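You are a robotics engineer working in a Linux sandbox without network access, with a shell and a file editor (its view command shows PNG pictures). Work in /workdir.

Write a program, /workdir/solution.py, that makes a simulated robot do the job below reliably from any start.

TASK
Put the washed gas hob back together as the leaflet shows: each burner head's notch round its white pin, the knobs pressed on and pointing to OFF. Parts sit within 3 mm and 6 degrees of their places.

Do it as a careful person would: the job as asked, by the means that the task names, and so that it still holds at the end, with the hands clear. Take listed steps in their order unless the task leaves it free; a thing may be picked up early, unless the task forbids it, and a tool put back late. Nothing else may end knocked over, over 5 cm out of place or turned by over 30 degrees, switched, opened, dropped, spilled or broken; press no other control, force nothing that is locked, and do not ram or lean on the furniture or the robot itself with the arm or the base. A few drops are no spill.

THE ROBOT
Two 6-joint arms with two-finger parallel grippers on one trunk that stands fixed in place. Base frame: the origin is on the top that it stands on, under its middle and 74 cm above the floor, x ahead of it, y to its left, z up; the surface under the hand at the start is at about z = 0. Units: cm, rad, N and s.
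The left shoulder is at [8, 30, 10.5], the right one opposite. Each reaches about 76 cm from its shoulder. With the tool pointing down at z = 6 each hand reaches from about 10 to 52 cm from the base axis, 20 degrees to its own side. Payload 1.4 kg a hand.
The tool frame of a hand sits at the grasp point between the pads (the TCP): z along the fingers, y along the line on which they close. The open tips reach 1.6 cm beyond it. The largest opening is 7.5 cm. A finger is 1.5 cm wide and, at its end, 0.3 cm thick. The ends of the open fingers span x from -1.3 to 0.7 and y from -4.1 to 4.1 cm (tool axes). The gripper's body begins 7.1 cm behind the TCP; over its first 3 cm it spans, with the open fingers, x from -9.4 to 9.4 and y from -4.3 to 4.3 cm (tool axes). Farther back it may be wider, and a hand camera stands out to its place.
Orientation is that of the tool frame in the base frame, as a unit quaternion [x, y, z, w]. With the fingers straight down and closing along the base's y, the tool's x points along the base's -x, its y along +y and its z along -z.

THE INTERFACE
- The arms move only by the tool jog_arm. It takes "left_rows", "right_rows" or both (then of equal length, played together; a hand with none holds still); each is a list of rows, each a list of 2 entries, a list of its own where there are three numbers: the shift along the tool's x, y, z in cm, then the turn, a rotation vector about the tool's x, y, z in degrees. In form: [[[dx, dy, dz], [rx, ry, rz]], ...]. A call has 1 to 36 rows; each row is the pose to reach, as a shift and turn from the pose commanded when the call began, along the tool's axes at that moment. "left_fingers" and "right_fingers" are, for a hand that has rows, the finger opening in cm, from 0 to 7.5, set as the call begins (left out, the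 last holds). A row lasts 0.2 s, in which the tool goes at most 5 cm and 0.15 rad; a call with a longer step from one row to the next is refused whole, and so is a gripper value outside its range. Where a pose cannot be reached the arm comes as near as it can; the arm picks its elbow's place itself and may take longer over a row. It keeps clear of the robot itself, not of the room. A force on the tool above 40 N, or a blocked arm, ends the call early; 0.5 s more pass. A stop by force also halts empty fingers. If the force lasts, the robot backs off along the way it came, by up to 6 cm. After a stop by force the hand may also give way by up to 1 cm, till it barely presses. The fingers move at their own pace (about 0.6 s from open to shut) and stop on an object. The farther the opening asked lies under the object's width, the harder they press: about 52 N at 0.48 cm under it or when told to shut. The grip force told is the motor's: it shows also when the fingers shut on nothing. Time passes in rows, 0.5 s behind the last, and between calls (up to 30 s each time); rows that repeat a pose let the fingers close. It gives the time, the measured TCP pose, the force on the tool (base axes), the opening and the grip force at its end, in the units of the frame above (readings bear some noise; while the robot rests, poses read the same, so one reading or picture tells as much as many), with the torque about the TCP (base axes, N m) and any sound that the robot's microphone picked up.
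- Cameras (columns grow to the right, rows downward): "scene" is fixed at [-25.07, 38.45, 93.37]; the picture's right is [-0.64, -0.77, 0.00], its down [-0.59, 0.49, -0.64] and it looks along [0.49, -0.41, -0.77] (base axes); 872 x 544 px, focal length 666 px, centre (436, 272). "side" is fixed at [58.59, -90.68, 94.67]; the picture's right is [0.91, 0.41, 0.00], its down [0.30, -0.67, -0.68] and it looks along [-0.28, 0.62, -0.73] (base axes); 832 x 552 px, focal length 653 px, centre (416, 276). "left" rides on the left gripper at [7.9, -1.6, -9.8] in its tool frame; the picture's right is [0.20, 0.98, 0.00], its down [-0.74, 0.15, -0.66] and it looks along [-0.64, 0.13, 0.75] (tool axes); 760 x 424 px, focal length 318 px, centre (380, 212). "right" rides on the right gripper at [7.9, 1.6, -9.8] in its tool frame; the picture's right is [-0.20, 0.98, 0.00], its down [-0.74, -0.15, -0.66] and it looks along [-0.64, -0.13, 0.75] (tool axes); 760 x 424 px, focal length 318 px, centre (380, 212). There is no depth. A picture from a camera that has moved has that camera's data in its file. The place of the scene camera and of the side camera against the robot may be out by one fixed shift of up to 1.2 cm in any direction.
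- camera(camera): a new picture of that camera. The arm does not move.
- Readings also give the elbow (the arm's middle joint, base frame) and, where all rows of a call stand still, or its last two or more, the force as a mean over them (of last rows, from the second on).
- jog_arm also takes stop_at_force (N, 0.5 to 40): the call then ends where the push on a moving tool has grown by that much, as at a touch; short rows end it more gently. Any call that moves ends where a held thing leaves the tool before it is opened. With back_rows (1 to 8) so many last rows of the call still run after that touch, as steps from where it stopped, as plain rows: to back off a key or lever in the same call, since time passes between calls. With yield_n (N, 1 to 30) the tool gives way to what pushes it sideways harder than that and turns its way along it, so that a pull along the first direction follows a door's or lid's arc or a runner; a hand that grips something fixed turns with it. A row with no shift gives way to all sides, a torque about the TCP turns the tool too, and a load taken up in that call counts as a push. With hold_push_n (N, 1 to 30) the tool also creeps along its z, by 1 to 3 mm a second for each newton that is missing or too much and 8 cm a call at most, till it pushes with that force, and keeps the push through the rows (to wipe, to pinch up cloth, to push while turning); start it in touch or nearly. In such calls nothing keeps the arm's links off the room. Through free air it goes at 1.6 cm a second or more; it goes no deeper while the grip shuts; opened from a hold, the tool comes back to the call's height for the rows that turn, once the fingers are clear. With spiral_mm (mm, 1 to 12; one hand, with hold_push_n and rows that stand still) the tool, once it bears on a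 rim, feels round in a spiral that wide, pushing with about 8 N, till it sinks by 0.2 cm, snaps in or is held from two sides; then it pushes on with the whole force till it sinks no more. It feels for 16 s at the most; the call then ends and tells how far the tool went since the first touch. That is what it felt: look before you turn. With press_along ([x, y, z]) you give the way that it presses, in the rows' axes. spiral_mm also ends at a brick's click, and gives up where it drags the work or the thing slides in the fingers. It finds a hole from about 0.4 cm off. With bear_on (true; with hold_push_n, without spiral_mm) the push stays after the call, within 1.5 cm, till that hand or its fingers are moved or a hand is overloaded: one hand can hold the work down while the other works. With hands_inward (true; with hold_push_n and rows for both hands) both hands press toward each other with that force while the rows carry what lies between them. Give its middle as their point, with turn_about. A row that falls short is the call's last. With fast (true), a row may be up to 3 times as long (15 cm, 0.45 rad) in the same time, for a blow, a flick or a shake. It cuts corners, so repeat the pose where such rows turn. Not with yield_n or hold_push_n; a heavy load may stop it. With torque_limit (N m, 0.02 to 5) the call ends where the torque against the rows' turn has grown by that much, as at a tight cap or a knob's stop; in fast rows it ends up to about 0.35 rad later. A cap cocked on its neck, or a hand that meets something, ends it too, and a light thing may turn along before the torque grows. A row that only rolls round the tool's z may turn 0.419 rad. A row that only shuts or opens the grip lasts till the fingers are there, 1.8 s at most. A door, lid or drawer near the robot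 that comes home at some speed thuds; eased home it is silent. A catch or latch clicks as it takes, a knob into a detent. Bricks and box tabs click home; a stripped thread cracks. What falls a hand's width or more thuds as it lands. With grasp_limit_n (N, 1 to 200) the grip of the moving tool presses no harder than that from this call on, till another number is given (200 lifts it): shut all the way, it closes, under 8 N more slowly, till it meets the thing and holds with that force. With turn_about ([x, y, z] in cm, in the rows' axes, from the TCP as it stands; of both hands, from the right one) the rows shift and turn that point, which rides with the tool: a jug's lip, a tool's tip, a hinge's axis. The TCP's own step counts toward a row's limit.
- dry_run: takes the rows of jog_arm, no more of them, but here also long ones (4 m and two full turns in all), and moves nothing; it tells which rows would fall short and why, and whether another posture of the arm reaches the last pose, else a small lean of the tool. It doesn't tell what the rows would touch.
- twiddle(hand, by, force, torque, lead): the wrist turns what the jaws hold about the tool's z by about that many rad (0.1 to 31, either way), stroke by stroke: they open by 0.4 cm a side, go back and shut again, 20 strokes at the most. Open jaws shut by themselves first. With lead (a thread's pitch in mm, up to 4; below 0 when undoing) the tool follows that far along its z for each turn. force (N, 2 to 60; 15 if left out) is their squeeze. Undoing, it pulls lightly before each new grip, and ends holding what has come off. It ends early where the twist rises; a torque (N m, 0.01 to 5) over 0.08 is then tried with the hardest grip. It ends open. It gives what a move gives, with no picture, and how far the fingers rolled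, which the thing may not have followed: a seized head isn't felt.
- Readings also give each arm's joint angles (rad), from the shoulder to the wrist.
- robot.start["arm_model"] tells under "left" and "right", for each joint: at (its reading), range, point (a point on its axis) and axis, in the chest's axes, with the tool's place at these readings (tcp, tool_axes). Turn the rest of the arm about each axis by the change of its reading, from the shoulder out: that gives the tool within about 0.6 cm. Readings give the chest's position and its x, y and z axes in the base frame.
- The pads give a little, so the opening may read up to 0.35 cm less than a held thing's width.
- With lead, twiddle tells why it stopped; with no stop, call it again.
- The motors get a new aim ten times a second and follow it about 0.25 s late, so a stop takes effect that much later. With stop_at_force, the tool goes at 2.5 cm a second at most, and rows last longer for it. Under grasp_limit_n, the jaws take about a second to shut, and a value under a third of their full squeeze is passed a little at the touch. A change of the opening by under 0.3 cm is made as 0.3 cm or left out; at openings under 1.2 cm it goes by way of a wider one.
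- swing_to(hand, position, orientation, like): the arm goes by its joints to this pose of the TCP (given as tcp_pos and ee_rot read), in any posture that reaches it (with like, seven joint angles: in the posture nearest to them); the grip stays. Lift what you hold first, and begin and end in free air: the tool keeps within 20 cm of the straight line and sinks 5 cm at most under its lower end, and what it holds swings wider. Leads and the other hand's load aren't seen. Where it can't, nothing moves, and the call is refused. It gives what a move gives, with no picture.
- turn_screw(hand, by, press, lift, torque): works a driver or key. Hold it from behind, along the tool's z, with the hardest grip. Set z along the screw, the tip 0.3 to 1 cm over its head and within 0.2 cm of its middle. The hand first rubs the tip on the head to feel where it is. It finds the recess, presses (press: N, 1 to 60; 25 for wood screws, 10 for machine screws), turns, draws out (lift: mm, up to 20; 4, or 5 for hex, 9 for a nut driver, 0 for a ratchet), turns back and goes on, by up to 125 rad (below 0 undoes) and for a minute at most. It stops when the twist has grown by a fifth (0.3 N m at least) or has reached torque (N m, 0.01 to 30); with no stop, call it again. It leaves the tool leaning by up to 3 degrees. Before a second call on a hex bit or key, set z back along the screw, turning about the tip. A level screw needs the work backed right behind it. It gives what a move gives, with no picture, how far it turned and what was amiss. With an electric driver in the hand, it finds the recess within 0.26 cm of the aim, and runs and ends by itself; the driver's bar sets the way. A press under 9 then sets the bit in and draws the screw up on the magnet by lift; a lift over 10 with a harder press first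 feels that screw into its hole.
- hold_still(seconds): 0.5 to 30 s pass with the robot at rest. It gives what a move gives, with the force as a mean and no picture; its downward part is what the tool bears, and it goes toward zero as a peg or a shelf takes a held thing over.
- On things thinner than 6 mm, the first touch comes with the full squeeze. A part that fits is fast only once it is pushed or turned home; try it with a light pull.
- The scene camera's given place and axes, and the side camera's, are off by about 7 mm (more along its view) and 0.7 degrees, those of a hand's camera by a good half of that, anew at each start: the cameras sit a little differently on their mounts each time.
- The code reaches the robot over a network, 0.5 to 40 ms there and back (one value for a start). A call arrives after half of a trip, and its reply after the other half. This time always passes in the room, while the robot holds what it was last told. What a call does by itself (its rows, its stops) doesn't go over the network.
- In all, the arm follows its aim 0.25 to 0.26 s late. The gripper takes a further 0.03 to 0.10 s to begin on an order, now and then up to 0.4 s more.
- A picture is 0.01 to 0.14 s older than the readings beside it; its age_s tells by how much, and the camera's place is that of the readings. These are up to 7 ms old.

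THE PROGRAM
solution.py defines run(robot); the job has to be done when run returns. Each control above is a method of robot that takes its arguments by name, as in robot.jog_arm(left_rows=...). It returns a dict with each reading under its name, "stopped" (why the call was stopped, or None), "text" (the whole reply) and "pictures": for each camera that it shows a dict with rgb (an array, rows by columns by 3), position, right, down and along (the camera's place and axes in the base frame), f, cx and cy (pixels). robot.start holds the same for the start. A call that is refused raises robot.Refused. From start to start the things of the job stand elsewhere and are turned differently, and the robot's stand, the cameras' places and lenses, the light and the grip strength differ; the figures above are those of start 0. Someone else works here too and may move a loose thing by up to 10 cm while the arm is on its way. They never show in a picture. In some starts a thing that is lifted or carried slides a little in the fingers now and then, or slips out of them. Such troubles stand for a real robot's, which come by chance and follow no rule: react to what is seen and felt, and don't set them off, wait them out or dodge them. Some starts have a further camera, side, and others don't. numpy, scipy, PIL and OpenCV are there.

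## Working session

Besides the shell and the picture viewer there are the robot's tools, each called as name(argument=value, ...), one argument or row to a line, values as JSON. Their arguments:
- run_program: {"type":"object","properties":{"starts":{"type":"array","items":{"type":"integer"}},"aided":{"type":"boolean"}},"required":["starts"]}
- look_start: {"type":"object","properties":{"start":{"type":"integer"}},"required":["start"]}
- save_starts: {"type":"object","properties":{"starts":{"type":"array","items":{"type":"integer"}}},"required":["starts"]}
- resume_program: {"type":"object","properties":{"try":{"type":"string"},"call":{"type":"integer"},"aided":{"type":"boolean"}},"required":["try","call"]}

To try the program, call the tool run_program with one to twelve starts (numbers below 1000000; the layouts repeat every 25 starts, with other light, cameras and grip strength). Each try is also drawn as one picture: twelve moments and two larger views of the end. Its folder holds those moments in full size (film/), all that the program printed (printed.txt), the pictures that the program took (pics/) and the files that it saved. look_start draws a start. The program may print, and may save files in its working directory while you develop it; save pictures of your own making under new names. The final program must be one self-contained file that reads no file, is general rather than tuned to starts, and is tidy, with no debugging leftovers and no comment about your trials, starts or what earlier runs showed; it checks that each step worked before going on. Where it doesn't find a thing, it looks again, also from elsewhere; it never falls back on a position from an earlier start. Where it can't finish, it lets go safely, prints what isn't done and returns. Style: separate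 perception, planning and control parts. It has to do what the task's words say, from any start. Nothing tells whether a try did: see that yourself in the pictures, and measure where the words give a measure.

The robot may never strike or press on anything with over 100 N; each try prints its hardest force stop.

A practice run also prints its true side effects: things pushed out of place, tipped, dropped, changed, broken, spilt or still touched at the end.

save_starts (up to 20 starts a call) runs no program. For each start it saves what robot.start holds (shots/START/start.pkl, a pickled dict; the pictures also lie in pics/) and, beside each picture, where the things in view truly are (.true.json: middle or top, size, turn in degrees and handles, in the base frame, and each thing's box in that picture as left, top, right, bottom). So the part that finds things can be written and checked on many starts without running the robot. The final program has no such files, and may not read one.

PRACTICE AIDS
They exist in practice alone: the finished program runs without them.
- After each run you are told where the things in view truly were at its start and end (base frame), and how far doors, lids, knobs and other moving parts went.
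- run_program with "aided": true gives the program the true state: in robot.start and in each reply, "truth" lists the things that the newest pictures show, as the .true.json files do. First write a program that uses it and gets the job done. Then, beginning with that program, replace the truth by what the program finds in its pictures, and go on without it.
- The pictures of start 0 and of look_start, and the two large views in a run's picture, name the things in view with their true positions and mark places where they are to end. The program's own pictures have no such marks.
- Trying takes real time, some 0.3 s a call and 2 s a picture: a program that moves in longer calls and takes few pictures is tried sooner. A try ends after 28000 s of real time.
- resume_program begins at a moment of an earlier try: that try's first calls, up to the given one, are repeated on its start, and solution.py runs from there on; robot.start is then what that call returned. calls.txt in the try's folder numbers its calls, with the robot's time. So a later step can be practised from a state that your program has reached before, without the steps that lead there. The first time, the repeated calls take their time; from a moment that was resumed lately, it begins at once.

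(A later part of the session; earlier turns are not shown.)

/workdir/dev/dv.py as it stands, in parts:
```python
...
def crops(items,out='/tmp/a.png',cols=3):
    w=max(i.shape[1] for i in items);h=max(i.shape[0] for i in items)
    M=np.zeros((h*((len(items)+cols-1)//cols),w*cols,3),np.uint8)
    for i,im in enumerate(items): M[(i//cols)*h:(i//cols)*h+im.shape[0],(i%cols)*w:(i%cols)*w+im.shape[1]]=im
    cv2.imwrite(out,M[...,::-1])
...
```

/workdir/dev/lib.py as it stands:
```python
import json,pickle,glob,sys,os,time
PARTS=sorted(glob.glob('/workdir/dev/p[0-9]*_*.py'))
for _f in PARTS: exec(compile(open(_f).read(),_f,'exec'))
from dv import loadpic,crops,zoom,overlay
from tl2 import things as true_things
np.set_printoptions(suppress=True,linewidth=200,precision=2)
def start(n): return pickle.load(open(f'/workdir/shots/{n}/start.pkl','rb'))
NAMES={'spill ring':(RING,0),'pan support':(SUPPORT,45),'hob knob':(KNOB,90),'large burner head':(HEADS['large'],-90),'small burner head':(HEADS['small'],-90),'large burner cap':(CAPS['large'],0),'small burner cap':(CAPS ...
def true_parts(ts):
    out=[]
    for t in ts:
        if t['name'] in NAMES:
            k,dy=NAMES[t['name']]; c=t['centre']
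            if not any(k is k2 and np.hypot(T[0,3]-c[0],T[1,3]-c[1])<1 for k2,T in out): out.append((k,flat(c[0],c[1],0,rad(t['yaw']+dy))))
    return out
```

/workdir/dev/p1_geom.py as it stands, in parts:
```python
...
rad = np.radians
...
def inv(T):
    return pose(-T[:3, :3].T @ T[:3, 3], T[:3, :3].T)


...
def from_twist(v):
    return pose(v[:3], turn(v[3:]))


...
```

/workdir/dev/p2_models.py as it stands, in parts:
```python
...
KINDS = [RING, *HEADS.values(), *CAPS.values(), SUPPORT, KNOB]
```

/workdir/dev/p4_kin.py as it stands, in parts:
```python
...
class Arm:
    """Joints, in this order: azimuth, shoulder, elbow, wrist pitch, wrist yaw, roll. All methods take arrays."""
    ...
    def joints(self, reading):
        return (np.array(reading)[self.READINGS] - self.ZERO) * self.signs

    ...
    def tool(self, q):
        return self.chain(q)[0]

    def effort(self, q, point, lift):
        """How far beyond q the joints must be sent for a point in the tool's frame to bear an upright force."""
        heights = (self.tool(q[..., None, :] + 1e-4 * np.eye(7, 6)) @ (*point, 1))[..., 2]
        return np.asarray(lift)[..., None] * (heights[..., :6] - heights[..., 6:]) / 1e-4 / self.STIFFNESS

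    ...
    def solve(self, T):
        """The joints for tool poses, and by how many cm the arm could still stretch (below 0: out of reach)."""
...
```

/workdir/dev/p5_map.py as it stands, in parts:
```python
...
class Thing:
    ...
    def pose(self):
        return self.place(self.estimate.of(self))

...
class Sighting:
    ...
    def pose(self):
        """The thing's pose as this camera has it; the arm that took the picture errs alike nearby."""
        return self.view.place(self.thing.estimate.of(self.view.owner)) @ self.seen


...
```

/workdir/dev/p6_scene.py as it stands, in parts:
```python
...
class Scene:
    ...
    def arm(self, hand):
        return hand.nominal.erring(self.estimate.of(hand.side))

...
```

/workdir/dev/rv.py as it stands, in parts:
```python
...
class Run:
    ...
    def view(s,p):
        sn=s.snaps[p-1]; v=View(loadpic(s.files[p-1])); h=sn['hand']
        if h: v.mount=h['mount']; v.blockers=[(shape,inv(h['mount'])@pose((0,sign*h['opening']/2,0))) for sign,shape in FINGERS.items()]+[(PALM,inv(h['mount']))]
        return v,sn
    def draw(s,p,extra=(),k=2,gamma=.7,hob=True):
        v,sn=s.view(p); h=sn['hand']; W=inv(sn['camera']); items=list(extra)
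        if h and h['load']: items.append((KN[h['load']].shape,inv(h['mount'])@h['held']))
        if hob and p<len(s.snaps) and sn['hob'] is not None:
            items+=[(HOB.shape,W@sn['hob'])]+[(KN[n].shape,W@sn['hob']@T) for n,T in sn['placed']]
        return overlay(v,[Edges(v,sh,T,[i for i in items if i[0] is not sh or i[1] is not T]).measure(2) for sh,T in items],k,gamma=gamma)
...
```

```bash
cd /workdir/dev; cat > k5.py <<'E'
from rv import *
def collect(name,n0):
    r=Run(name); st=start(n0%25); arms={s:Arm(st,s) for s in ('left','right')}; cmd={}; by={sn['call']:sn for sn in r.snaps}; out=[]
    for i,(n,k,rep) in enumerate(r.log):
        if isinstance(rep,str): continue
        if n=='swing_to': cmd[k['hand']]=pose(k['position'],Rotation.from_quat(k['orientation']).as_matrix())
        if n=='jog_arm':
            for s in arms:
                if s+'_rows' in k:
                    a=k[s+'_rows'][-1]; cmd[s]=cmd[s]@from_twist(np.r_[a[0],rad(a[1])]); arm=arms[s]
                    aim=arm.solve(cmd[s])[0]; q=arm.joints(rep[s+'_joint angles']); q=arm.solve(pose(rep[s+'_tcp_pos'],arm.tool(q)[:3,:3]))[0]
                    R=np.array([np.r_[x[0],x[1]] for x in k[s+'_rows']]); dith=len(R)>=14 and np.all(np.diff(np.sign(np.diff(R[-8:-2,4])))!=0)
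                    sn=by.get(i+2)
                    if dith and sn and sn['hand']:
                        h=sn['hand']; p=h['held'][:3,3] if h['load'] else np.zeros(3)
                        z=(inv(sn['hob'])@sn['camera']@inv(h['mount'])@h['held'])[2,3] if h['load'] else 9
                        out.append(dict(run=name,pic=sn['pic'],side=s,load=h['load'],dq=aim-q,lev=arm.effort(q,p,1.0)*arm.STIFFNESS/100,z=z,q=q))
    return out
if __name__=='__main__':
    D=[d for s in range(6) for d in collect(f'016_start{s}',s)]
    pickle.dump(D,open('/tmp/D.pkl','wb'))
    S=[d for d in D if d['load']=='pan support' and d['z']>2.15]
    last=None
    for d in S:
        key=(d['run'],d['side'],tuple(np.round(d['lev'],1)))
        if key!=last: print(d['run'],d['pic'],d['side'],'lev',d['lev'],'dq',np.round(d['dq']*1000),'W/K*1e3',np.round(d['dq']/d['lev']*1000)[1:5])
        last=key
E
python3 k5.py | head -30
```

```text
016_start0 76 left lev [ 0.   -0.53 -0.4  -0.15  0.01 -0.  ] dq [  1. -33. -23. -77.   2.  -1.] W/K*1e3 [ 62.  58. 510. 394.]
016_start0 78 left lev [ 0.   -0.53 -0.4  -0.15  0.01 -0.  ] dq [ -1. -27. -29. -77.   6.  -2.] W/K*1e3 [  51.   73.  520. 1122.]
016_start0 82 left lev [ 0.   -0.53 -0.41 -0.15  0.01 -0.  ] dq [  0. -35. -28. -83.   2.  -1.] W/K*1e3 [ 66.  69. 537. 462.]
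016_start0 106 left lev [ 0.   -0.53 -0.4  -0.15  0.   -0.  ] dq [ -1. -26. -32. -74.   3.  -2.] W/K*1e3 [ 49.  79. 496. 611.]
016_start0 111 left lev [ 0.   -0.53 -0.41 -0.16  0.   -0.  ] dq [ -0. -32. -27. -76.   1.   2.] W/K*1e3 [ 59.  66. 483. 334.]
016_start0 160 left lev [ 0.   -0.53 -0.45 -0.2   0.01 -0.  ] dq [   1.  -30.  -25. -100.    5.    1.] W/K*1e3 [ 56.  56. 499. 738.]
016_start0 169 left lev [ 0.   -0.53 -0.43 -0.17  0.01 -0.  ] dq [  2. -26. -34. -80.   1.  -2.] W/K*1e3 [ 48.  80. 462. 143.]
016_start0 198 left lev [ 0.   -0.53 -0.47 -0.22  0.01 -0.  ] dq [   1.  -29.  -28. -113.   -0.   -2.] W/K*1e3 [ 53.  60. 503. -19.]
016_start0 227 left lev [ 0.   -0.53 -0.41 -0.15  0.01 -0.  ] dq [  3. -25. -28. -75.   4.   0.] W/K*1e3 [ 46.  68. 486. 572.]
016_start0 256 right lev [ 0.   -0.3  -0.32 -0.07  0.14  0.01] dq [  3. -17. -24. -38.  66.   1.] W/K*1e3 [ 55.  74. 525. 458.]
016_start0 267 right lev [ 0.   -0.38 -0.33 -0.07  0.03  0.  ] dq [  2. -17. -26. -42.  11.   0.] W/K*1e3 [ 45.  79. 565. 314.]
016_start2 158 left lev [ 0.   -0.53 -0.42 -0.17 -0.01 -0.01] dq [ -1. -30. -28. -75.   6.  -1.] W/K*1e3 [  56.   65.  439. -595.]
016_start2 282 left lev [ 0.   -0.54 -0.47 -0.22 -0.   -0.01] dq [ -0. -34. -29. -99.   2.  -2.] W/K*1e3 [  63.   61.  444. -438.]
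016_start2 312 left lev [ 0.   -0.53 -0.42 -0.17 -0.01 -0.01] dq [  1. -30. -35. -69.   3.  -3.] W/K*1e3 [  57.   83.  404. -373.]
016_start2 341 right lev [ 0.   -0.3  -0.33 -0.08  0.14  0.01] dq [  0. -18. -18. -42.  64.  -6.] W/K*1e3 [ 61.  54. 521. 463.]
016_start2 349 left lev [ 0.   -0.53 -0.43 -0.17 -0.01 -0.01] dq [ -2. -25. -38. -70.   5.   1.] W/K*1e3 [  47.   90.  408. -546.]
016_start2 381 right lev [ 0.   -0.38 -0.43 -0.18  0.06  0.  ] dq [ -0. -23. -25. -96.  23.   0.] W/K*1e3 [ 62.  57. 522. 387.]
016_start2 402 right lev [ 0.   -0.32 -0.32 -0.07  0.11  0.01] dq [  2. -18. -20. -39.  50.  -4.] W/K*1e3 [ 58.  61. 540. 462.]
016_start2 414 right lev [ 0.   -0.38 -0.39 -0.14  0.04  0.  ] dq [  4. -21. -26. -74.  16.   1.] W/K*1e3 [ 55.  66. 547. 368.]
016_start2 420 right lev [ 0.   -0.38 -0.4  -0.15  0.05  0.  ] dq [  3. -24. -22. -83.  17.   2.] W/K*1e3 [ 62.  54. 549. 366.]
016_start2 437 right lev [ 0.   -0.38 -0.33 -0.08  0.03  0.  ] dq [  0. -24. -16. -45.  10.   0.] W/K*1e3 [ 63.  48. 570. 337.]
016_start5 115 right lev [ 0.   -0.34 -0.32 -0.07 -0.05 -0.  ] dq [-10. -16. -23. -28. -18.  -0.] W/K*1e3 [ 47.  72. 409. 363.]
016_start5 116 right lev [ 0.   -0.34 -0.32 -0.07 -0.05 -0.  ] dq [ -9. -17. -20. -30. -17.  -2.] W/K*1e3 [ 51.  61. 425. 330.]
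016_start5 117 right lev [ 0.   -0.34 -0.32 -0.07 -0.05 -0.  ] dq [-10. -17. -18. -30. -18.  -2.] W/K*1e3 [ 49.  57. 421. 360.]
016_start5 118 right lev [ 0.   -0.34 -0.33 -0.08 -0.06 -0.  ] dq [ -7. -18. -16. -32. -22.   3.] W/K*1e3 [ 51.  49. 412. 401.]
016_start5 133 right lev [ 0.   -0.34 -0.36 -0.1  -0.07 -0.  ] dq [ -7. -17. -23. -42. -35.   8.] W/K*1e3 [ 50.  64. 402. 474.]
016_start5 150 right lev [ 0.   -0.34 -0.32 -0.07 -0.05 -0.  ] dq [ -9. -16. -20. -29. -17.   2.] W/K*1e3 [ 48.  63. 420. 344.]
016_start5 151 right lev [ 0.   -0.34 -0.32 -0.07 -0.05 -0.  ] dq [ -9. -19. -20. -30. -17.  -2.] W/K*1e3 [ 55.  64. 439. 341.]
016_start5 153 right lev [ 0.   -0.34 -0.32 -0.07 -0.05 -0.  ] dq [-10. -19. -17. -28. -19.   0.] W/K*1e3 [ 55.  53. 405. 373.]
016_start5 169 right lev [ 0.   -0.37 -0.32 -0.07  0.02 -0.  ] dq [ -9. -22. -16. -25.  19.  -2.] W/K*1e3 [ 60.  50. 378. 978.]/workdir/dev/k5.py:26: RuntimeWarning: divide by zero encountered in divide
  if key!=last: print(d['run'],d['pic'],d['side'],'lev',d['lev'],'dq',np.round(d['dq']*1000),'W/K*1e3',np.round(d['dq']/d['lev']*1000)[1:5])
```

```bash
cd /workdir/dev; cat > k6.py <<'E'
from rv import *
D=pickle.load(open('/tmp/D.pkl','rb'))
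for run in sorted({d['run'] for d in D}):
    for s in ('left','right'):
        X=np.array([d['dq'] for d in D if d['run']==run and d['side']==s and not d['load']])*1000
        if len(X): print(run,s,len(X),X.mean(0).round(),X.std(0).round())
LOW={'ring':.9,'head':2.55,'cap':3.9,'support':2.15,'knob':1.6}
for k in KINDS:
    S=[d for d in D if d['load']==k.name and d['z']>LOW[k.family]]
    w=[ (d['dq'][1:3]*80).sum()/d['lev'][1:3].sum() for d in S]; w3=sum(d['dq'][3]*10*d['lev'][3] for d in S)/sum(d['lev'][3]**2 for d in S)
    print(k.name,len(S),np.median(w).round(2),np.std(w).round(2),w3.round(2))
X=[d for d in D if d['run']=='016_start5' and d['side']=='right' and not d['load']]
for d in X[:14]: print(d['pic'],d['q'],(d['dq']*1000).round())
E
python3 k6.py
```

```text
016_start0 left 10 [ 1.  3. -4. -0. -1.  1.] [2. 4. 4. 3. 3. 2.]
016_start0 right 14 [ 2. -1. -2.  0. -0.  1.] [2. 3. 1. 2. 1. 2.]
016_start1 right 25 [ 1.  1. -2. -1. -1. -0.] [1. 2. 2. 2. 2. 1.]
016_start2 left 16 [ 1. -0. -7.  7. -1.  1.] [2. 2. 4. 4. 2. 2.]
016_start2 right 19 [ 4.  1.  4. -7. -1.  4.] [6. 4. 7. 7. 4. 6.]
016_start3 left 6 [ 1.  1. -3.  2. -1. -1.] [1. 1. 2. 2. 1. 2.]
016_start3 right 2 [ 0. -3.  1. -1.  0. -2.] [0. 0. 1. 1. 0. 1.]
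016_start4 left 15 [-0.  2. -1.  2. -1. -2.] [2. 5. 5. 7. 2. 3.]
016_start5 left 5 [ 6. -3. -4.  3.  0.  2.] [4. 3. 1. 3. 3. 3.]
016_start5 right 23 [-3. -1. -2.  3.  3.  4.] [3. 3. 3. 4. 4. 4.]
spill ring 26 1.15 0.27 0.81
large burner head 63 1.33 0.28 0.83
small burner head 2 0.74 0.12 1.53
large burner cap 5 1.52 0.36 2.31
small burner cap 5 0.89 0.2 1.11
pan support 280 4.97 0.47 4.58
knob 10 -0.54 1.09 -1.23
24 [-0.95  0.34  0.25  0.74 -0.09  0.22] [-0.  0.  0.  0. -1.  0.]
34 [ 0.71  0.7  -0.3   0.91  0.21 -0.7 ] [-0.  4. -6.  4.  0.  2.]
41 [ 1.12  0.28  0.33  0.7   0.02 -0.14] [ 1.  1.  1.  2. -3.  1.]
43 [ 0.81  0.4   0.16  0.77  0.1  -0.44] [ 0. -2.  3. -0. -1. -2.]
53 [0.82 0.19 0.46 0.99 0.06 0.94] [ 2.  3. -6. -1. -1. -2.]
54 [0.82 0.19 0.45 0.99 0.06 0.94] [-0.  2. -3. -2.  0. -0.]
63 [-0.61 -0.42  0.95  0.92  0.2  -1.04] [ 0.  1. -1.  1. -1. -1.]
77 [-1.56 -0.    0.65  0.66 -0.03 -0.03] [ 0.  1. -2. -1.  1. -0.]
85 [ 1.25  0.5   0.01  0.8  -0.02 -0.02] [-2.  1. -4. -1. -1. -0.]
86 [ 1.24  0.5   0.01  0.8  -0.02 -0.03] [ 0. -1. -3. -2. -1.  3.]
104 [ 0.85  0.77 -0.36  0.29  0.01 -0.05] [-6. -3.  2.  5.  5.  6.]
105 [ 0.84  0.76 -0.35  0.29  0.01 -0.05] [-5. -2. -9. 12.  3.  8.]
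106 [ 0.84  0.76 -0.36  0.31  0.01 -0.05] [-8. -6. -3.  2.  5.  8.]
112 [ 0.98  0.33  0.12  0.7  -0.12  0.21] [-7. -1. -6. 10.  8.  5.]
```

```bash
cd /workdir/dev; ./tr 016_start2 "gauge|pick|insert|MISHAP|held" 16 30; echo; ./tr 016_start3 "gauge|pick|insert|MISHAP|held|put|watch|comb" 30 60 | cut -c1-130 | tail -32
```

```text
[181 c98 p35 t160] pick left cost 2.8 lean 40 at [ 0.42 -0.26  2.75] open 7.5
[199 c111 p39 t186]   held vs plan (0.15 -0.08 0.01 | 0.2 0.2 0.0) width 5.59
[199 c111 p39 t186] insert the large burner head
[205 c114 p40 t192]   gauge (0.56 -0.03 3.11 | -0.4 -0.6 -1.6) lag [-0.39  0.05  0.42] w 5.59
[213 c116 p41 t197]   gauge (-0.21 0.12 1.68 | 0.3 0.2 -0.0) lag [ 0.13 -0.16  0.2 ] w 5.59
[218 c118 p42 t202]   gauge (-0.26 0.14 1.57 | -0.0 0.1 0.1) lag [ 0.17 -0.23  0.08] w 5.59
[224 c120 p43 t206]   gauge (-0.08 0.19 1.60 | 0.0 0.0 -0.1) lag [ 0.05 -0.18  0.11] w 5.59
[229 c122 p44 t211]   gauge (-0.03 0.14 1.53 | -0.1 0.1 -0.4) lag [ 0.14 -0.06 -0.01] w 5.59
[235 c124 p45 t217]   gauge (-0.63 0.38 1.19 | 1.3 1.3 -0.0) lag [ 0.52 -0.31  1.22] w 5.59
[238 c126 p46 t219]   gauge (-0.67 0.43 1.58 | 1.3 1.3 -0.0) lag [ 0.1  -0.04  0.22] w 5.59
[244 c128 p47 t224]   gauge (-0.21 0.01 1.51 | -0.1 0.1 0.0) lag [ 0.14 -0.05  0.02] w 5.59
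[250 c130 p48 t228]   gauge (-0.10 0.07 1.65 | 0.0 -0.1 -0.1) lag [ 0.09 -0.07  0.15] w 5.59
[260 c133 p49 t238]   gauge (-0.81 0.54 1.21 | 1.7 2.2 0.2) lag [ 0.68 -0.45  1.2 ] w 5.59
[263 c135 p50 t240]   gauge (-0.93 0.69 1.74 | 1.9 2.3 0.2) lag [ 0.15 -0.13  0.35] w 5.59
[269 c137 p51 t245]   gauge (-0.15 0.17 1.50 | 0.2 0.1 -0.1) lag [ 0.15 -0.13  0.06] w 5.59
[274 c139 p52 t249]   gauge (-0.19 0.09 1.58 | 0.1 0.0 -0.1) lag [ 0.16 -0.13  0.07] w 5.59
[280 c141 p53 t253]   gauge (-0.08 0.11 1.52 | -0.0 -0.0 -0.2) lag [ 0.05 -0.12  0.05] w 5.59
[291 c144 p54 t264]   gauge (-0.47 0.55 1.19 | 1.6 1.3 0.1) lag [ 0.46 -0.41  1.16] w 5.59
[295 c146 p55 t266]   gauge (-0.49 0.57 1.53 | 1.5 1.3 0.0) lag [ 0.04 -0.04  0.19] w 5.59
[300 c148 p56 t270]   gauge (0.00 0.04 1.56 | -0.2 -0.0 -0.3) lag [ 0.01 -0.03  0.04] w 5.59
[313 c152 p57 t284]   gauge (-0.78 0.65 1.20 | 2.0 2.2 0.2) lag [ 0.59 -0.57  1.2 ] w 5.59
[315 c153 p57 t286] MISHAP in insert the large burner head doesn't go in
[336 c164 p59 t306] pick left cost 2.6 lean 40 at [ 0.42 -0.26  2.75] open 7.5
[346 c172 p62 t320]   held vs plan (0.06 -0.04 0.00 | -0.1 0.1 -0.1) width 5.59
[346 c172 p62 t320] insert the large burner head
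[350 c175 p63 t324]   gauge (-0.46 -0.09 3.35 | 0.7 0.4 -0.1) lag [0.38 0.09 0.59] w 5.59
[356 c177 p64 t329]   gauge (-0.27 0.28 1.86 | 0.6 0.4 -0.3) lag [ 0.33 -0.19  0.36] w 5.59
[361 c179 p65 t334]   gauge (-0.30 0.18 1.66 | 0.4 0.2 -0.1) lag [ 0.26 -0.19  0.18] w 5.59
[365 c181 p66 t338]   gauge (-0.09 0.15 1.62 | 0.0 0.0 -0.1) lag [ 0.12 -0.1   0.11] w 5.59
[370 c183 p67 t343]   gauge (-0.07 0.02 1.52 | 0.0 0.1 -0.1) lag [-0.02 -0.1   0.01] w 5.59

[314 c170 p64 t306]   gauge (-0.07 0.05 1.50 | -0.1 0.1 0.0) lag [ 0.12 -0.   -0.01] w 5.64
[327 c174 p65 t319]   gauge (-0.81 0.53 1.21 | 1.4 2.0 0.4) lag [ 0.55 -0.47  1.27] w 5.64
[328 c175 p65 t322] MISHAP in insert the large burner head doesn't go in
[330 c176 p65 t324] put down 108 [[35. 12.]]
[348 c186 p67 t344]   watch large burner head sc 0.84 n 170 sur 2.2 (32.28 57.13 -0.12 | -0.8 0.2 -119.9) in tool (0.69 0.01 9.13 
[348 c186 p67 t344] pick left cost 2.4 lean 40 at [ 0.42 -0.26  2.75] open 7.5
[350 c189 p68 t348]   watch large burner head sc 0.80 n 169 sur 2.7 (32.15 57.28 -0.16 | -1.1 0.3 -119.6) in tool (4.77 0.11 5.72 
[354 c191 p69 t354]   watch large burner head sc 0.84 n 155 sur 1.8 (32.24 57.21 -0.13 | -1.0 0.3 -119.7) in tool (1.32 -0.07 2.29
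[357 c194 p70 t358]   held vs plan (0.02 -0.00 0.14 | -0.1 -0.1 -0.1) width 5.58
[357 c194 p70 t358] insert the large burner head
[365 c197 p71 t365]   gauge (-0.25 -0.05 3.22 | 0.2 0.2 0.2) lag [0.23 0.06 0.51] w 5.58
[371 c199 p72 t370]   gauge (-0.19 0.18 1.67 | 0.2 0.5 0.0) lag [ 0.25 -0.07  0.18] w 5.58
[377 c201 p73 t375]   gauge (-0.16 0.15 1.55 | 0.2 0.1 0.0) lag [ 0.11 -0.2   0.1 ] w 5.58
[382 c203 p74 t379]   gauge (-0.25 0.23 1.57 | 0.1 0.2 0.1) lag [ 0.24 -0.22  0.07] w 5.58
[388 c205 p75 t384]   gauge (-0.11 0.03 1.42 | -0.2 0.1 0.0) lag [ 0.15 -0.   -0.09] w 5.58
[394 c207 p76 t390]   gauge (-0.58 0.52 1.20 | 1.5 1.7 0.3) lag [ 0.37 -0.44  1.21] w 5.58
[398 c209 p77 t392]   gauge (-0.58 0.51 1.28 | 1.5 1.6 0.3) lag [ 0.03 -0.02 -0.05] w 5.58
[403 c211 p78 t397]   gauge (-0.08 0.03 1.54 | -0.1 0.2 -0.0) lag [ 0.03 -0.05  0.04] w 5.58
[414 c214 p79 t408]   gauge (-0.72 0.71 1.21 | 1.8 1.9 0.3) lag [ 0.57 -0.55  1.26] w 5.58
[418 c216 p80 t410]   gauge (-0.72 0.77 1.44 | 1.9 1.8 0.3) lag [ 0.1  -0.03  0.08] w 5.58
[424 c218 p81 t415]   gauge (-0.05 0.10 1.53 | 0.0 0.1 -0.1) lag [ 0.01 -0.08  0.05] w 5.58
[436 c221 p82 t426]   gauge (-0.02 0.05 0.02 | -0.1 -0.1 0.2) lag [ 0.07 -0.04  0.05] w 5.58
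[452 c230 p84 t442] comb right psu(50,-68)0.73 lca(22,-67)0.79 psu(27,27)0.79 kkn(20,-6)0.83 kkn(6,-43)0.79 sca(31,2)0.70
[452 c230 p84 t442] MISHAP in watch the small burner head isn't where it was
[459 c234 p85 t450] comb right psu(50,-68)0.73 lca(22,-67)0.79 psu(27,27)0.79 kkn(20,-6)0.83 kkn(6,-43)0.79 sca(31,2)0.70
[465 c237 p86 t456] comb right psu(50,-68)0.73 lca(22,-67)0.79 psu(27,27)0.79 kkn(20,-6)0.83 kkn(6,-43)0.79 sca(31,2)0.70
[469 c240 p87 t463] comb right psu(50,-68)0.73 lca(22,-67)0.79 psu(27,27)0.79 kkn(20,-6)0.83 kkn(6,-43)0.79 sca(31,2)0.70
[472 c243 p88 t467] comb right psu(50,-68)0.73 lca(22,-67)0.79 psu(27,27)0.79 kkn(20,-6)0.83 kkn(6,-43)0.79 sca(31,2)0.70
[474 c246 p89 t471] comb right psu(50,-68)0.73 lca(22,-67)0.79 psu(27,27)0.79 kkn(20,-6)0.83 kkn(6,-43)0.79 sca(31,2)0.70
[477 c249 p90 t474] comb scene psu(50,-68)0.73 lca(22,-67)0.79 psu(27,27)0.79 kkn(20,-6)0.83 kkn(6,-43)0.79 sca(31,2)0.70
[479 c250 p91 t474] comb side psu(50,-68)0.73 lca(22,-67)0.79 psu(27,27)0.79 kkn(20,-6)0.83 kkn(6,-43)0.79 sca(31,2)0.70
[482 c253 p92 t479] comb right psu(50,-68)0.73 lca(22,-67)0.79 psu(27,27)0.79 kkn(20,-6)0.83 kkn(6,-43)0.79 sca(31,2)0.70
```

```bash
cd /workdir/dev; ./tr 016_start3 "CONFIRMED|===|watch small|MISHAP" 8 14 | cut -c1-120; python3 - <<'E'
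from rv import *
r=Run('016_start3')
last=None
for sn in r.snaps[:100]:
    t=[x for x in sn['truth'] or [] if x['name']=='small burner head']
    if t and t[0]['centre']!=last: last=t[0]['centre']; print(sn['pic'],sn['name'],t[0]['centre'],t[0]['tilt'],t[0]['yaw'])
crops([r.view(p)[0].rgb.astype(np.uint8)[::-1,::-1] for p in (84,85,86)]+[r.view(90)[0].rgb.astype(np.uint8)[60:484,112:872]],cols=2)
E
```

```text
[328 c175 p65 t322] MISHAP in insert the large burner head doesn't go in
[345 c183 p66 t343] === serve the large burner head
[444 c225 p83 t433] CONFIRMED the large burner head (-0.11 0.04 -0.02 | 0.0 -0.1 0.3)
[444 c225 p83 t433] === serve the small burner head
[452 c230 p84 t442] MISHAP in watch the small burner head isn't where it was
[455 c231 p84 t447] === serve the small burner head
[512 c282 p101 t523] MISHAP in locate no small burner head is to be seen
[513 c283 p101 t525] === serve the small burner head
[555 c322 p113 t586] MISHAP in locate no small burner head is to be seen
[556 c323 p113 t588] === serve the small burner head
[602 c362 p125 t652] MISHAP in locate no small burner head is to be seen
[603 c363 p125 t654] === serve the small burner head
[665 c406 p138 t723] MISHAP in watch the small burner head isn't where it was
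[668 c407 p138 t729] === serve the small burner head
1 left [17.3, -30.4, 1.3] 0 -39.0
84 right [17.1, -20.3, 1.4] 35 -27.0
85 right [17.1, -19.0, 1.4] 36 -46.0
```

View /tmp/a.png

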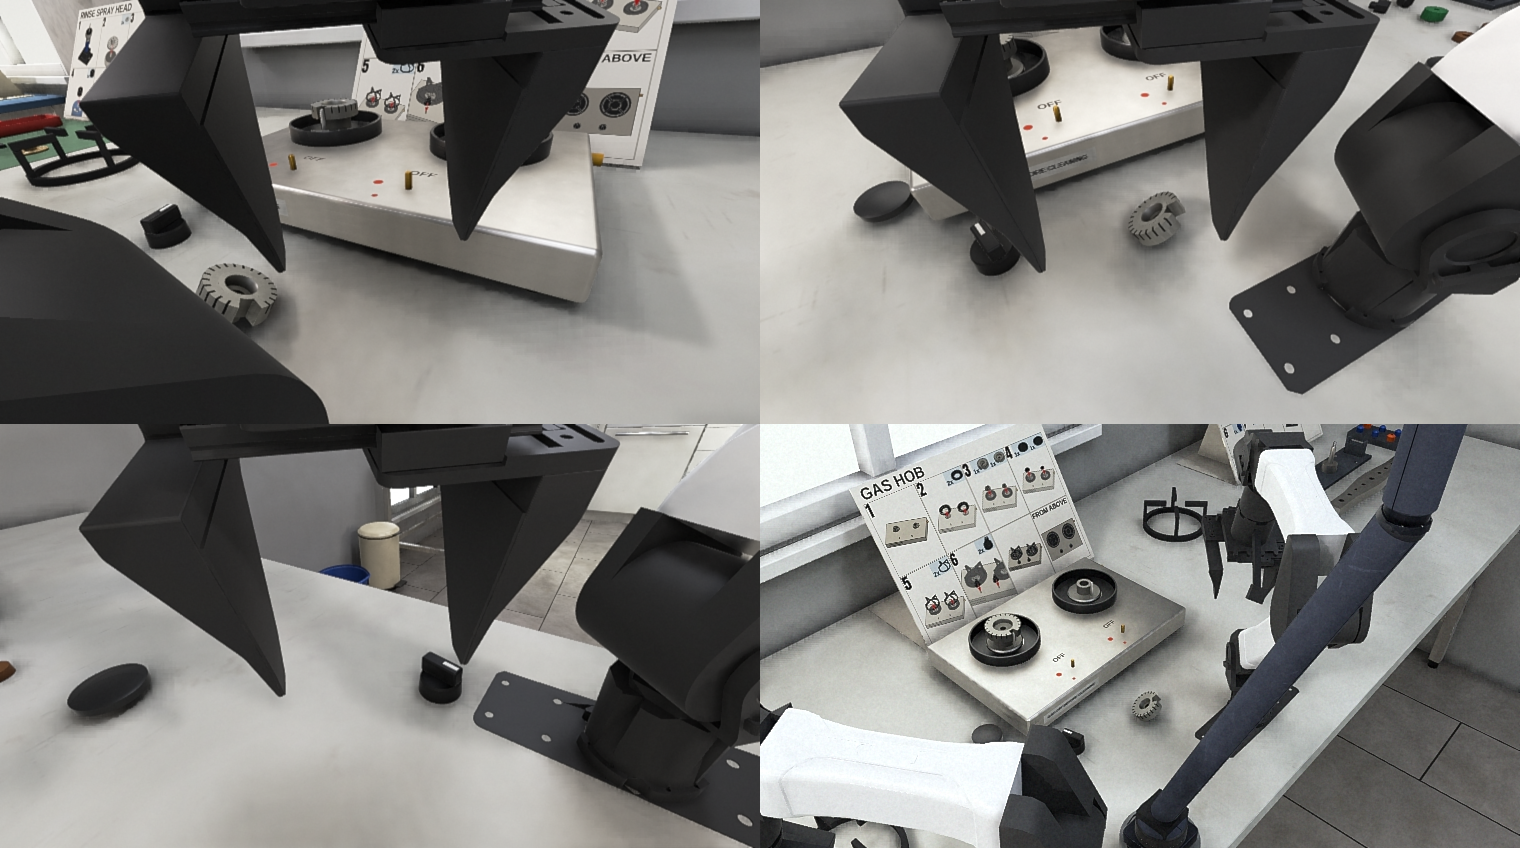

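```bash
cd /workdir/dev; grep -B4 -A9 "STOPPED" ../runs/016_start5/trace.txt | grep -v "measure\|hob sc\|engage" | cut -c1-150; python3 - <<'E'
from rv import *
r=Run('016_start5')
for i,(n,k,rep) in enumerate(r.log):
    if not isinstance(rep,str) and rep.get('stopped'):
        s='left' if 'left_rows' in k else 'right'
        prev=[x[2] for x in r.log[:i] if x[0]=='jog_arm'][-3:]
        print(i,len(k[s+'_rows']),[(p['t'],p[s+'_tcp_pos']) for p in prev],rep['t'],rep[s+'_tcp_pos'],rep[s+'_gripper_width'],rep.get('heard'))
        for sn in r.snaps:
            if i<sn['call']<i+12: print('  ',sn['pic'],[(t['name'],t['centre'],t['tilt']) for t in sn['truth'] if t['name'] in('spill ring','pan support')])
E
```

```text
[159 c105 p34 t168]   watch spill ring sc 0.69 n 110 sur 2.6 (46.81 0.38 0.06 | 0.4 0.2 -0.1) in tool (0.75 -5.92 1.84 | 1
[162 c108 p35 t171]   held vs plan (0.30 0.19 0.25 | 0.9 -1.0 -0.2) width 0.25
[162 c108 p35 t171] insert the large burner's spill ring
[165 c110 p35 t173] RECOVER right spill ring w 0.0 at [37.24 -4.08 14.4 ]
[165 c111 p36 t173] === serve the large burner's spill ring
[169 c115 p37 t176] comb right she(21,-40)0.76 lca(8,-58)0.76 psu(55,-71)0.80 psu(50,19)0.80 lhe(21,-7)0.79 kkn(15,-63)0.83 sca(20,9)0.77 kkn(28,20)0.
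[172 c118 p38 t179] comb right she(21,-40)0.76 lca(8,-58)0.76 psu(55,-71)0.80 psu(50,19)0.80 lhe(21,-7)0.79 kkn(15,-63)0.83 sca(20,9)0.77 kkn(28,20)0.
--
[441 c282 p96 t459]   watch pan support sc 0.90 n 152 sur 3.2 (48.24 18.34 -0.22 | 0.6 0.1 141.2) in tool (4.53 0.76 9.71 | 16
[445 c284 p97 t465]   watch pan support sc 0.81 n 188 sur 2.4 (48.24 18.29 -0.22 | 0.8 -0.1 141.2) in tool (1.69 0.34 6.91 | 16
[447 c286 p98 t469]   watch pan support sc 0.80 n 192 sur 1.9 (48.24 18.32 -0.19 | 0.7 -0.1 141.2) in tool (1.64 0.22 7.03 | 16
[449 c288 p99 t472]   watch pan support sc 0.80 n 191 sur 1.6 (48.25 18.28 -0.16 | 0.7 -0.1 141.1) in tool (1.72 0.05 6.96 | -1
[452 c290 p99 t476] RECOVER left pan support w 0.0 at [47.75 20.06 12.9 ]
[453 c293 p100 t478] === serve the large burner's pan support
[456 c296 p101 t481]     hob None
[457 c296 p101 t481] comb left psu(55,-71)0.80 kkn(15,-63)0.83 kkn(28,20)0.89 psu(49,18)0.83
[460 c299 p102 t484]   watch pan support sc 0.86 n 177 sur 1.2 (48.87 18.46 -0.10 | 0.2 0.2 49.7) in tool (1.38 0.10 9.41 | -1
[460 c299 p102 t484] pick right cost 3.7 lean 50 at [ 3.9  -0.    6.22] open 2.8
109 14 [(167.8, [41.14, 1.06, 2.34]), (169.2, [41.13, 1.1, 2.35]), (170.7, [41.06, 0.97, 5.39])] 173.4 [37.33, -4.54, 14.61] 0.0 None
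   36 [('spill ring', [27.1, -1.1, 3.2], 24), ('pan support', [48.1, 18.2, 3.1], 0), ('spill ring', [42.1, -35.6, 5.9], 0), ('pan support', [53.1, -71.6, 3.1], 0)]
   37 [('spill ring', [26.5, -0.9, 0.9], 0), ('pan support', [48.1, 18.2, 3.1], 0), ('spill ring', [42.1, -35.6, 5.9], 0), ('pan support', [53.1, -71.6, 3.1], 0)]
   38 [('spill ring', [26.5, -0.9, 0.9], 0), ('pan support', [48.1, 18.2, 3.1], 0), ('spill ring', [42.1, -35.6, 5.9], 0), ('pan support', [53.1, -71.6, 3.1], 0)]
289 6 [(468.6, [45.14, 20.29, 7.0]), (472.5, [45.26, 20.25, 7.03]), (473.6, [45.26, 20.34, 7.02])] 475.7 [47.54, 19.76, 14.1] 0.0 None
   100 [('spill ring', [42.0, -16.6, 5.9], 0), ('pan support', [48.8, 18.3, 3.1], 0), ('spill ring', [42.1, -35.6, 5.9], 0), ('pan support', [53.1, -71.6, 3.1], 0)]
   101 [('spill ring', [42.0, -16.6, 5.9], 0), ('pan support', [48.8, 18.3, 3.1], 0), ('spill ring', [42.1, -35.6, 5.9], 0), ('pan support', [53.1, -71.6, 3.1], 0)]
   102 [('spill ring', [42.0, -16.6, 5.9], 0), ('pan support', [48.8, 18.3, 3.1], 0), ('spill ring', [42.1, -35.6, 5.9], 0), ('pan support', [53.1, -71.6, 3.1], 0)]
```

```bash
cd /workdir/dev; grep -h -B7 "sit right" ../runs/016_start[14]/trace.txt | grep -v "^ \|Trace" | cut -c1-130 | head -24; grep -B3 "show well" ../runs/016_start[025]/trace.txt | grep -v "MISHAP\|^--" | cut -c14-140 | head -12; ./tr 016_start0 "knob|press|SOUND|gauge" | tail -1; grep -B12 "knob doesn't go home" ../runs/016_start0/trace.txt | grep -v "measure\|hob sc"| cut -c1-130
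```

```text
[295 c201 p65 t339]   gauge (-0.02 -0.03 -0.08 | 0.5 -0.1 -0.3) lag [-0.08 -0.03  0.02] w 0.25
[301 c205 p66 t346]     hob sc 0.81 n 267 sur 2.1
[302 c205 p66 t346]     measure sc 0.67 n 44 sur 1.0 (0.08 0.18 -0.22 | -0.9 0.0 0.0)
[302 c205 p66 t346]   inspect (0.08 0.18 -0.22 | -0.9 0.0 0.0)
[305 c208 p67 t349]     hob sc 0.82 n 200 sur 2.5
[305 c208 p67 t349]     measure sc 0.78 n 49 sur 1.1 (0.21 0.12 -0.18 | -1.3 -0.2 0.0)
[305 c208 p67 t349]   inspect (0.21 0.12 -0.18 | -1.3 -0.2 0.0)
[305 c208 p67 t349] MISHAP in confirm the large burner's spill ring doesn't sit right
--
<run_path>.Mishap: the large burner's spill ring doesn't sit right
--
[320 c180 p65 t310]   gauge (0.12 -0.01 0.36 | -0.0 -0.9 0.1) lag [0.1  0.   0.45] w 5.67
[326 c184 p66 t317]     hob sc 0.75 n 193 sur 1.8
[327 c184 p66 t317]     measure sc 0.51 n 65 sur 2.0 (0.30 -0.21 -0.06 | -4.0 -4.6 -0.0)
[327 c184 p66 t317]   inspect (0.30 -0.21 -0.06 | -4.0 -4.6 -0.0)
[329 c187 p67 t319]     hob sc 0.84 n 67 sur 1.0
[329 c187 p67 t319]     measure sc 0.54 n 49 sur 1.2 (0.28 -0.02 -0.18 | -0.5 -1.4 -0.0)
[329 c187 p67 t319]   inspect (0.28 -0.02 -0.18 | -0.5 -1.4 -0.0)
[329 c187 p67 t319] MISHAP in confirm the large burner cap doesn't sit right
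tart0/trace.txt-[820 c360 p132 t780] insert the large burner's pan support
tart0/trace.txt-[825 c363 p133 t785]     measure sc 0.75 n 139 sur 0.1 (0.00 0.01 -0.01 | 0.1 0.0 -0.1)
tart0/trace.txt-[825 c363 p133 t785]     hob None
tart2/trace.txt-[1470 c576 p215 t1301] insert the large burner's pan support
tart2/trace.txt-[1476 c579 p216 t1306]     measure sc 0.73 n 149 sur 0.1 (-0.01 -0.01 0.00 | -0.1 0.0 -0.0)
tart2/trace.txt-[1477 c579 p216 t1306]     hob None
tart2/trace.txt-[2773 c916 p341 t2282]   gauge (-0.29 0.00 2.83 | 0.3 0.9 0.2) lag [0.17 0.08 0.43] w 0.78
tart2/trace.txt-[2780 c918 p342 t2288]     measure sc 0.72 n 195 sur 0.3 (-0.01 0.00 -0.03 | 0.0 0.3 -0.1)
tart2/trace.txt-[2781 c918 p342 t2288]     hob None
tart2/trace.txt-[3201 c1058 p392 t2659]   gauge (-1.47 0.47 2.02 | 1.0 2.5 0.7) lag [0.09 0.13 0.05] w 0.78
tart2/trace.txt-[3209 c1060 p393 t2665]     measure sc 0.71 n 212 sur 0.3 (0.02 -0.00 0.03 | -0.1 -0.5 -0.1)
tart2/trace.txt-[3209 c1060 p393 t2665]     hob None
[685 c316 p117 t664]   gauge (-0.43 -0.04 2.37 | 0.1 1.1 -0.3) lag [ 0.18 -0.2   0.15] w 0.78
[2174 c753 p278 t1892]   gauge (-0.00 0.06 1.45 | 0.1 0.1 0.3) lag [ 0.04  0.03 -0.04] w 3.3
[2185 c755 p279 t1898]   gauge (-0.06 -0.02 0.15 | -0.2 -0.2 -0.2) lag [-0.01 -0.03  0.26] w 3.3
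[2185 c755 p279 t1898]   press 19 [-0.    0.05  0.04 -0.12  0.02 -0.  ]
[2194 c756 p279 t1904]   press 25 [-0.    0.07  0.06 -0.15  0.03 -0.01]
[2202 c757 p279 t1909]   press 31 [-0.    0.08  0.07 -0.19  0.03 -0.01]
[2209 c758 p279 t1914]   press -4 [ 0.   -0.01 -0.01  0.02 -0.    0.  ]
[2217 c760 p280 t1919]   gauge (-0.09 -0.03 0.20 | -0.1 -0.1 0.2) lag [-0.06 -0.02  0.31] w 3.3
[2217 c760 p280 t1919] MISHAP in serve the right knob doesn't go home
```

```bash
cd /workdir/dev; ./tr 016_start5 "show well" 1 3;  python3 - <<'E'
from rv import *
ims=[]
for n,p in (('016_start4',66),('016_start1',66),('016_start0',133),('016_start2',342),('016_start5',105),('016_start0',280)):
    r=Run(n); ims.append(r.draw(p,k=1)[::-1,::-1])
crops(ims,cols=2)
E
```

```text
[485 c317 p108 t519] MISHAP in gauge the hob doesn't show well
[739 c415 p143 t756] MISHAP in gauge the hob doesn't show well
[825 c447 p154 t834] MISHAP in gauge the hob doesn't show well
```

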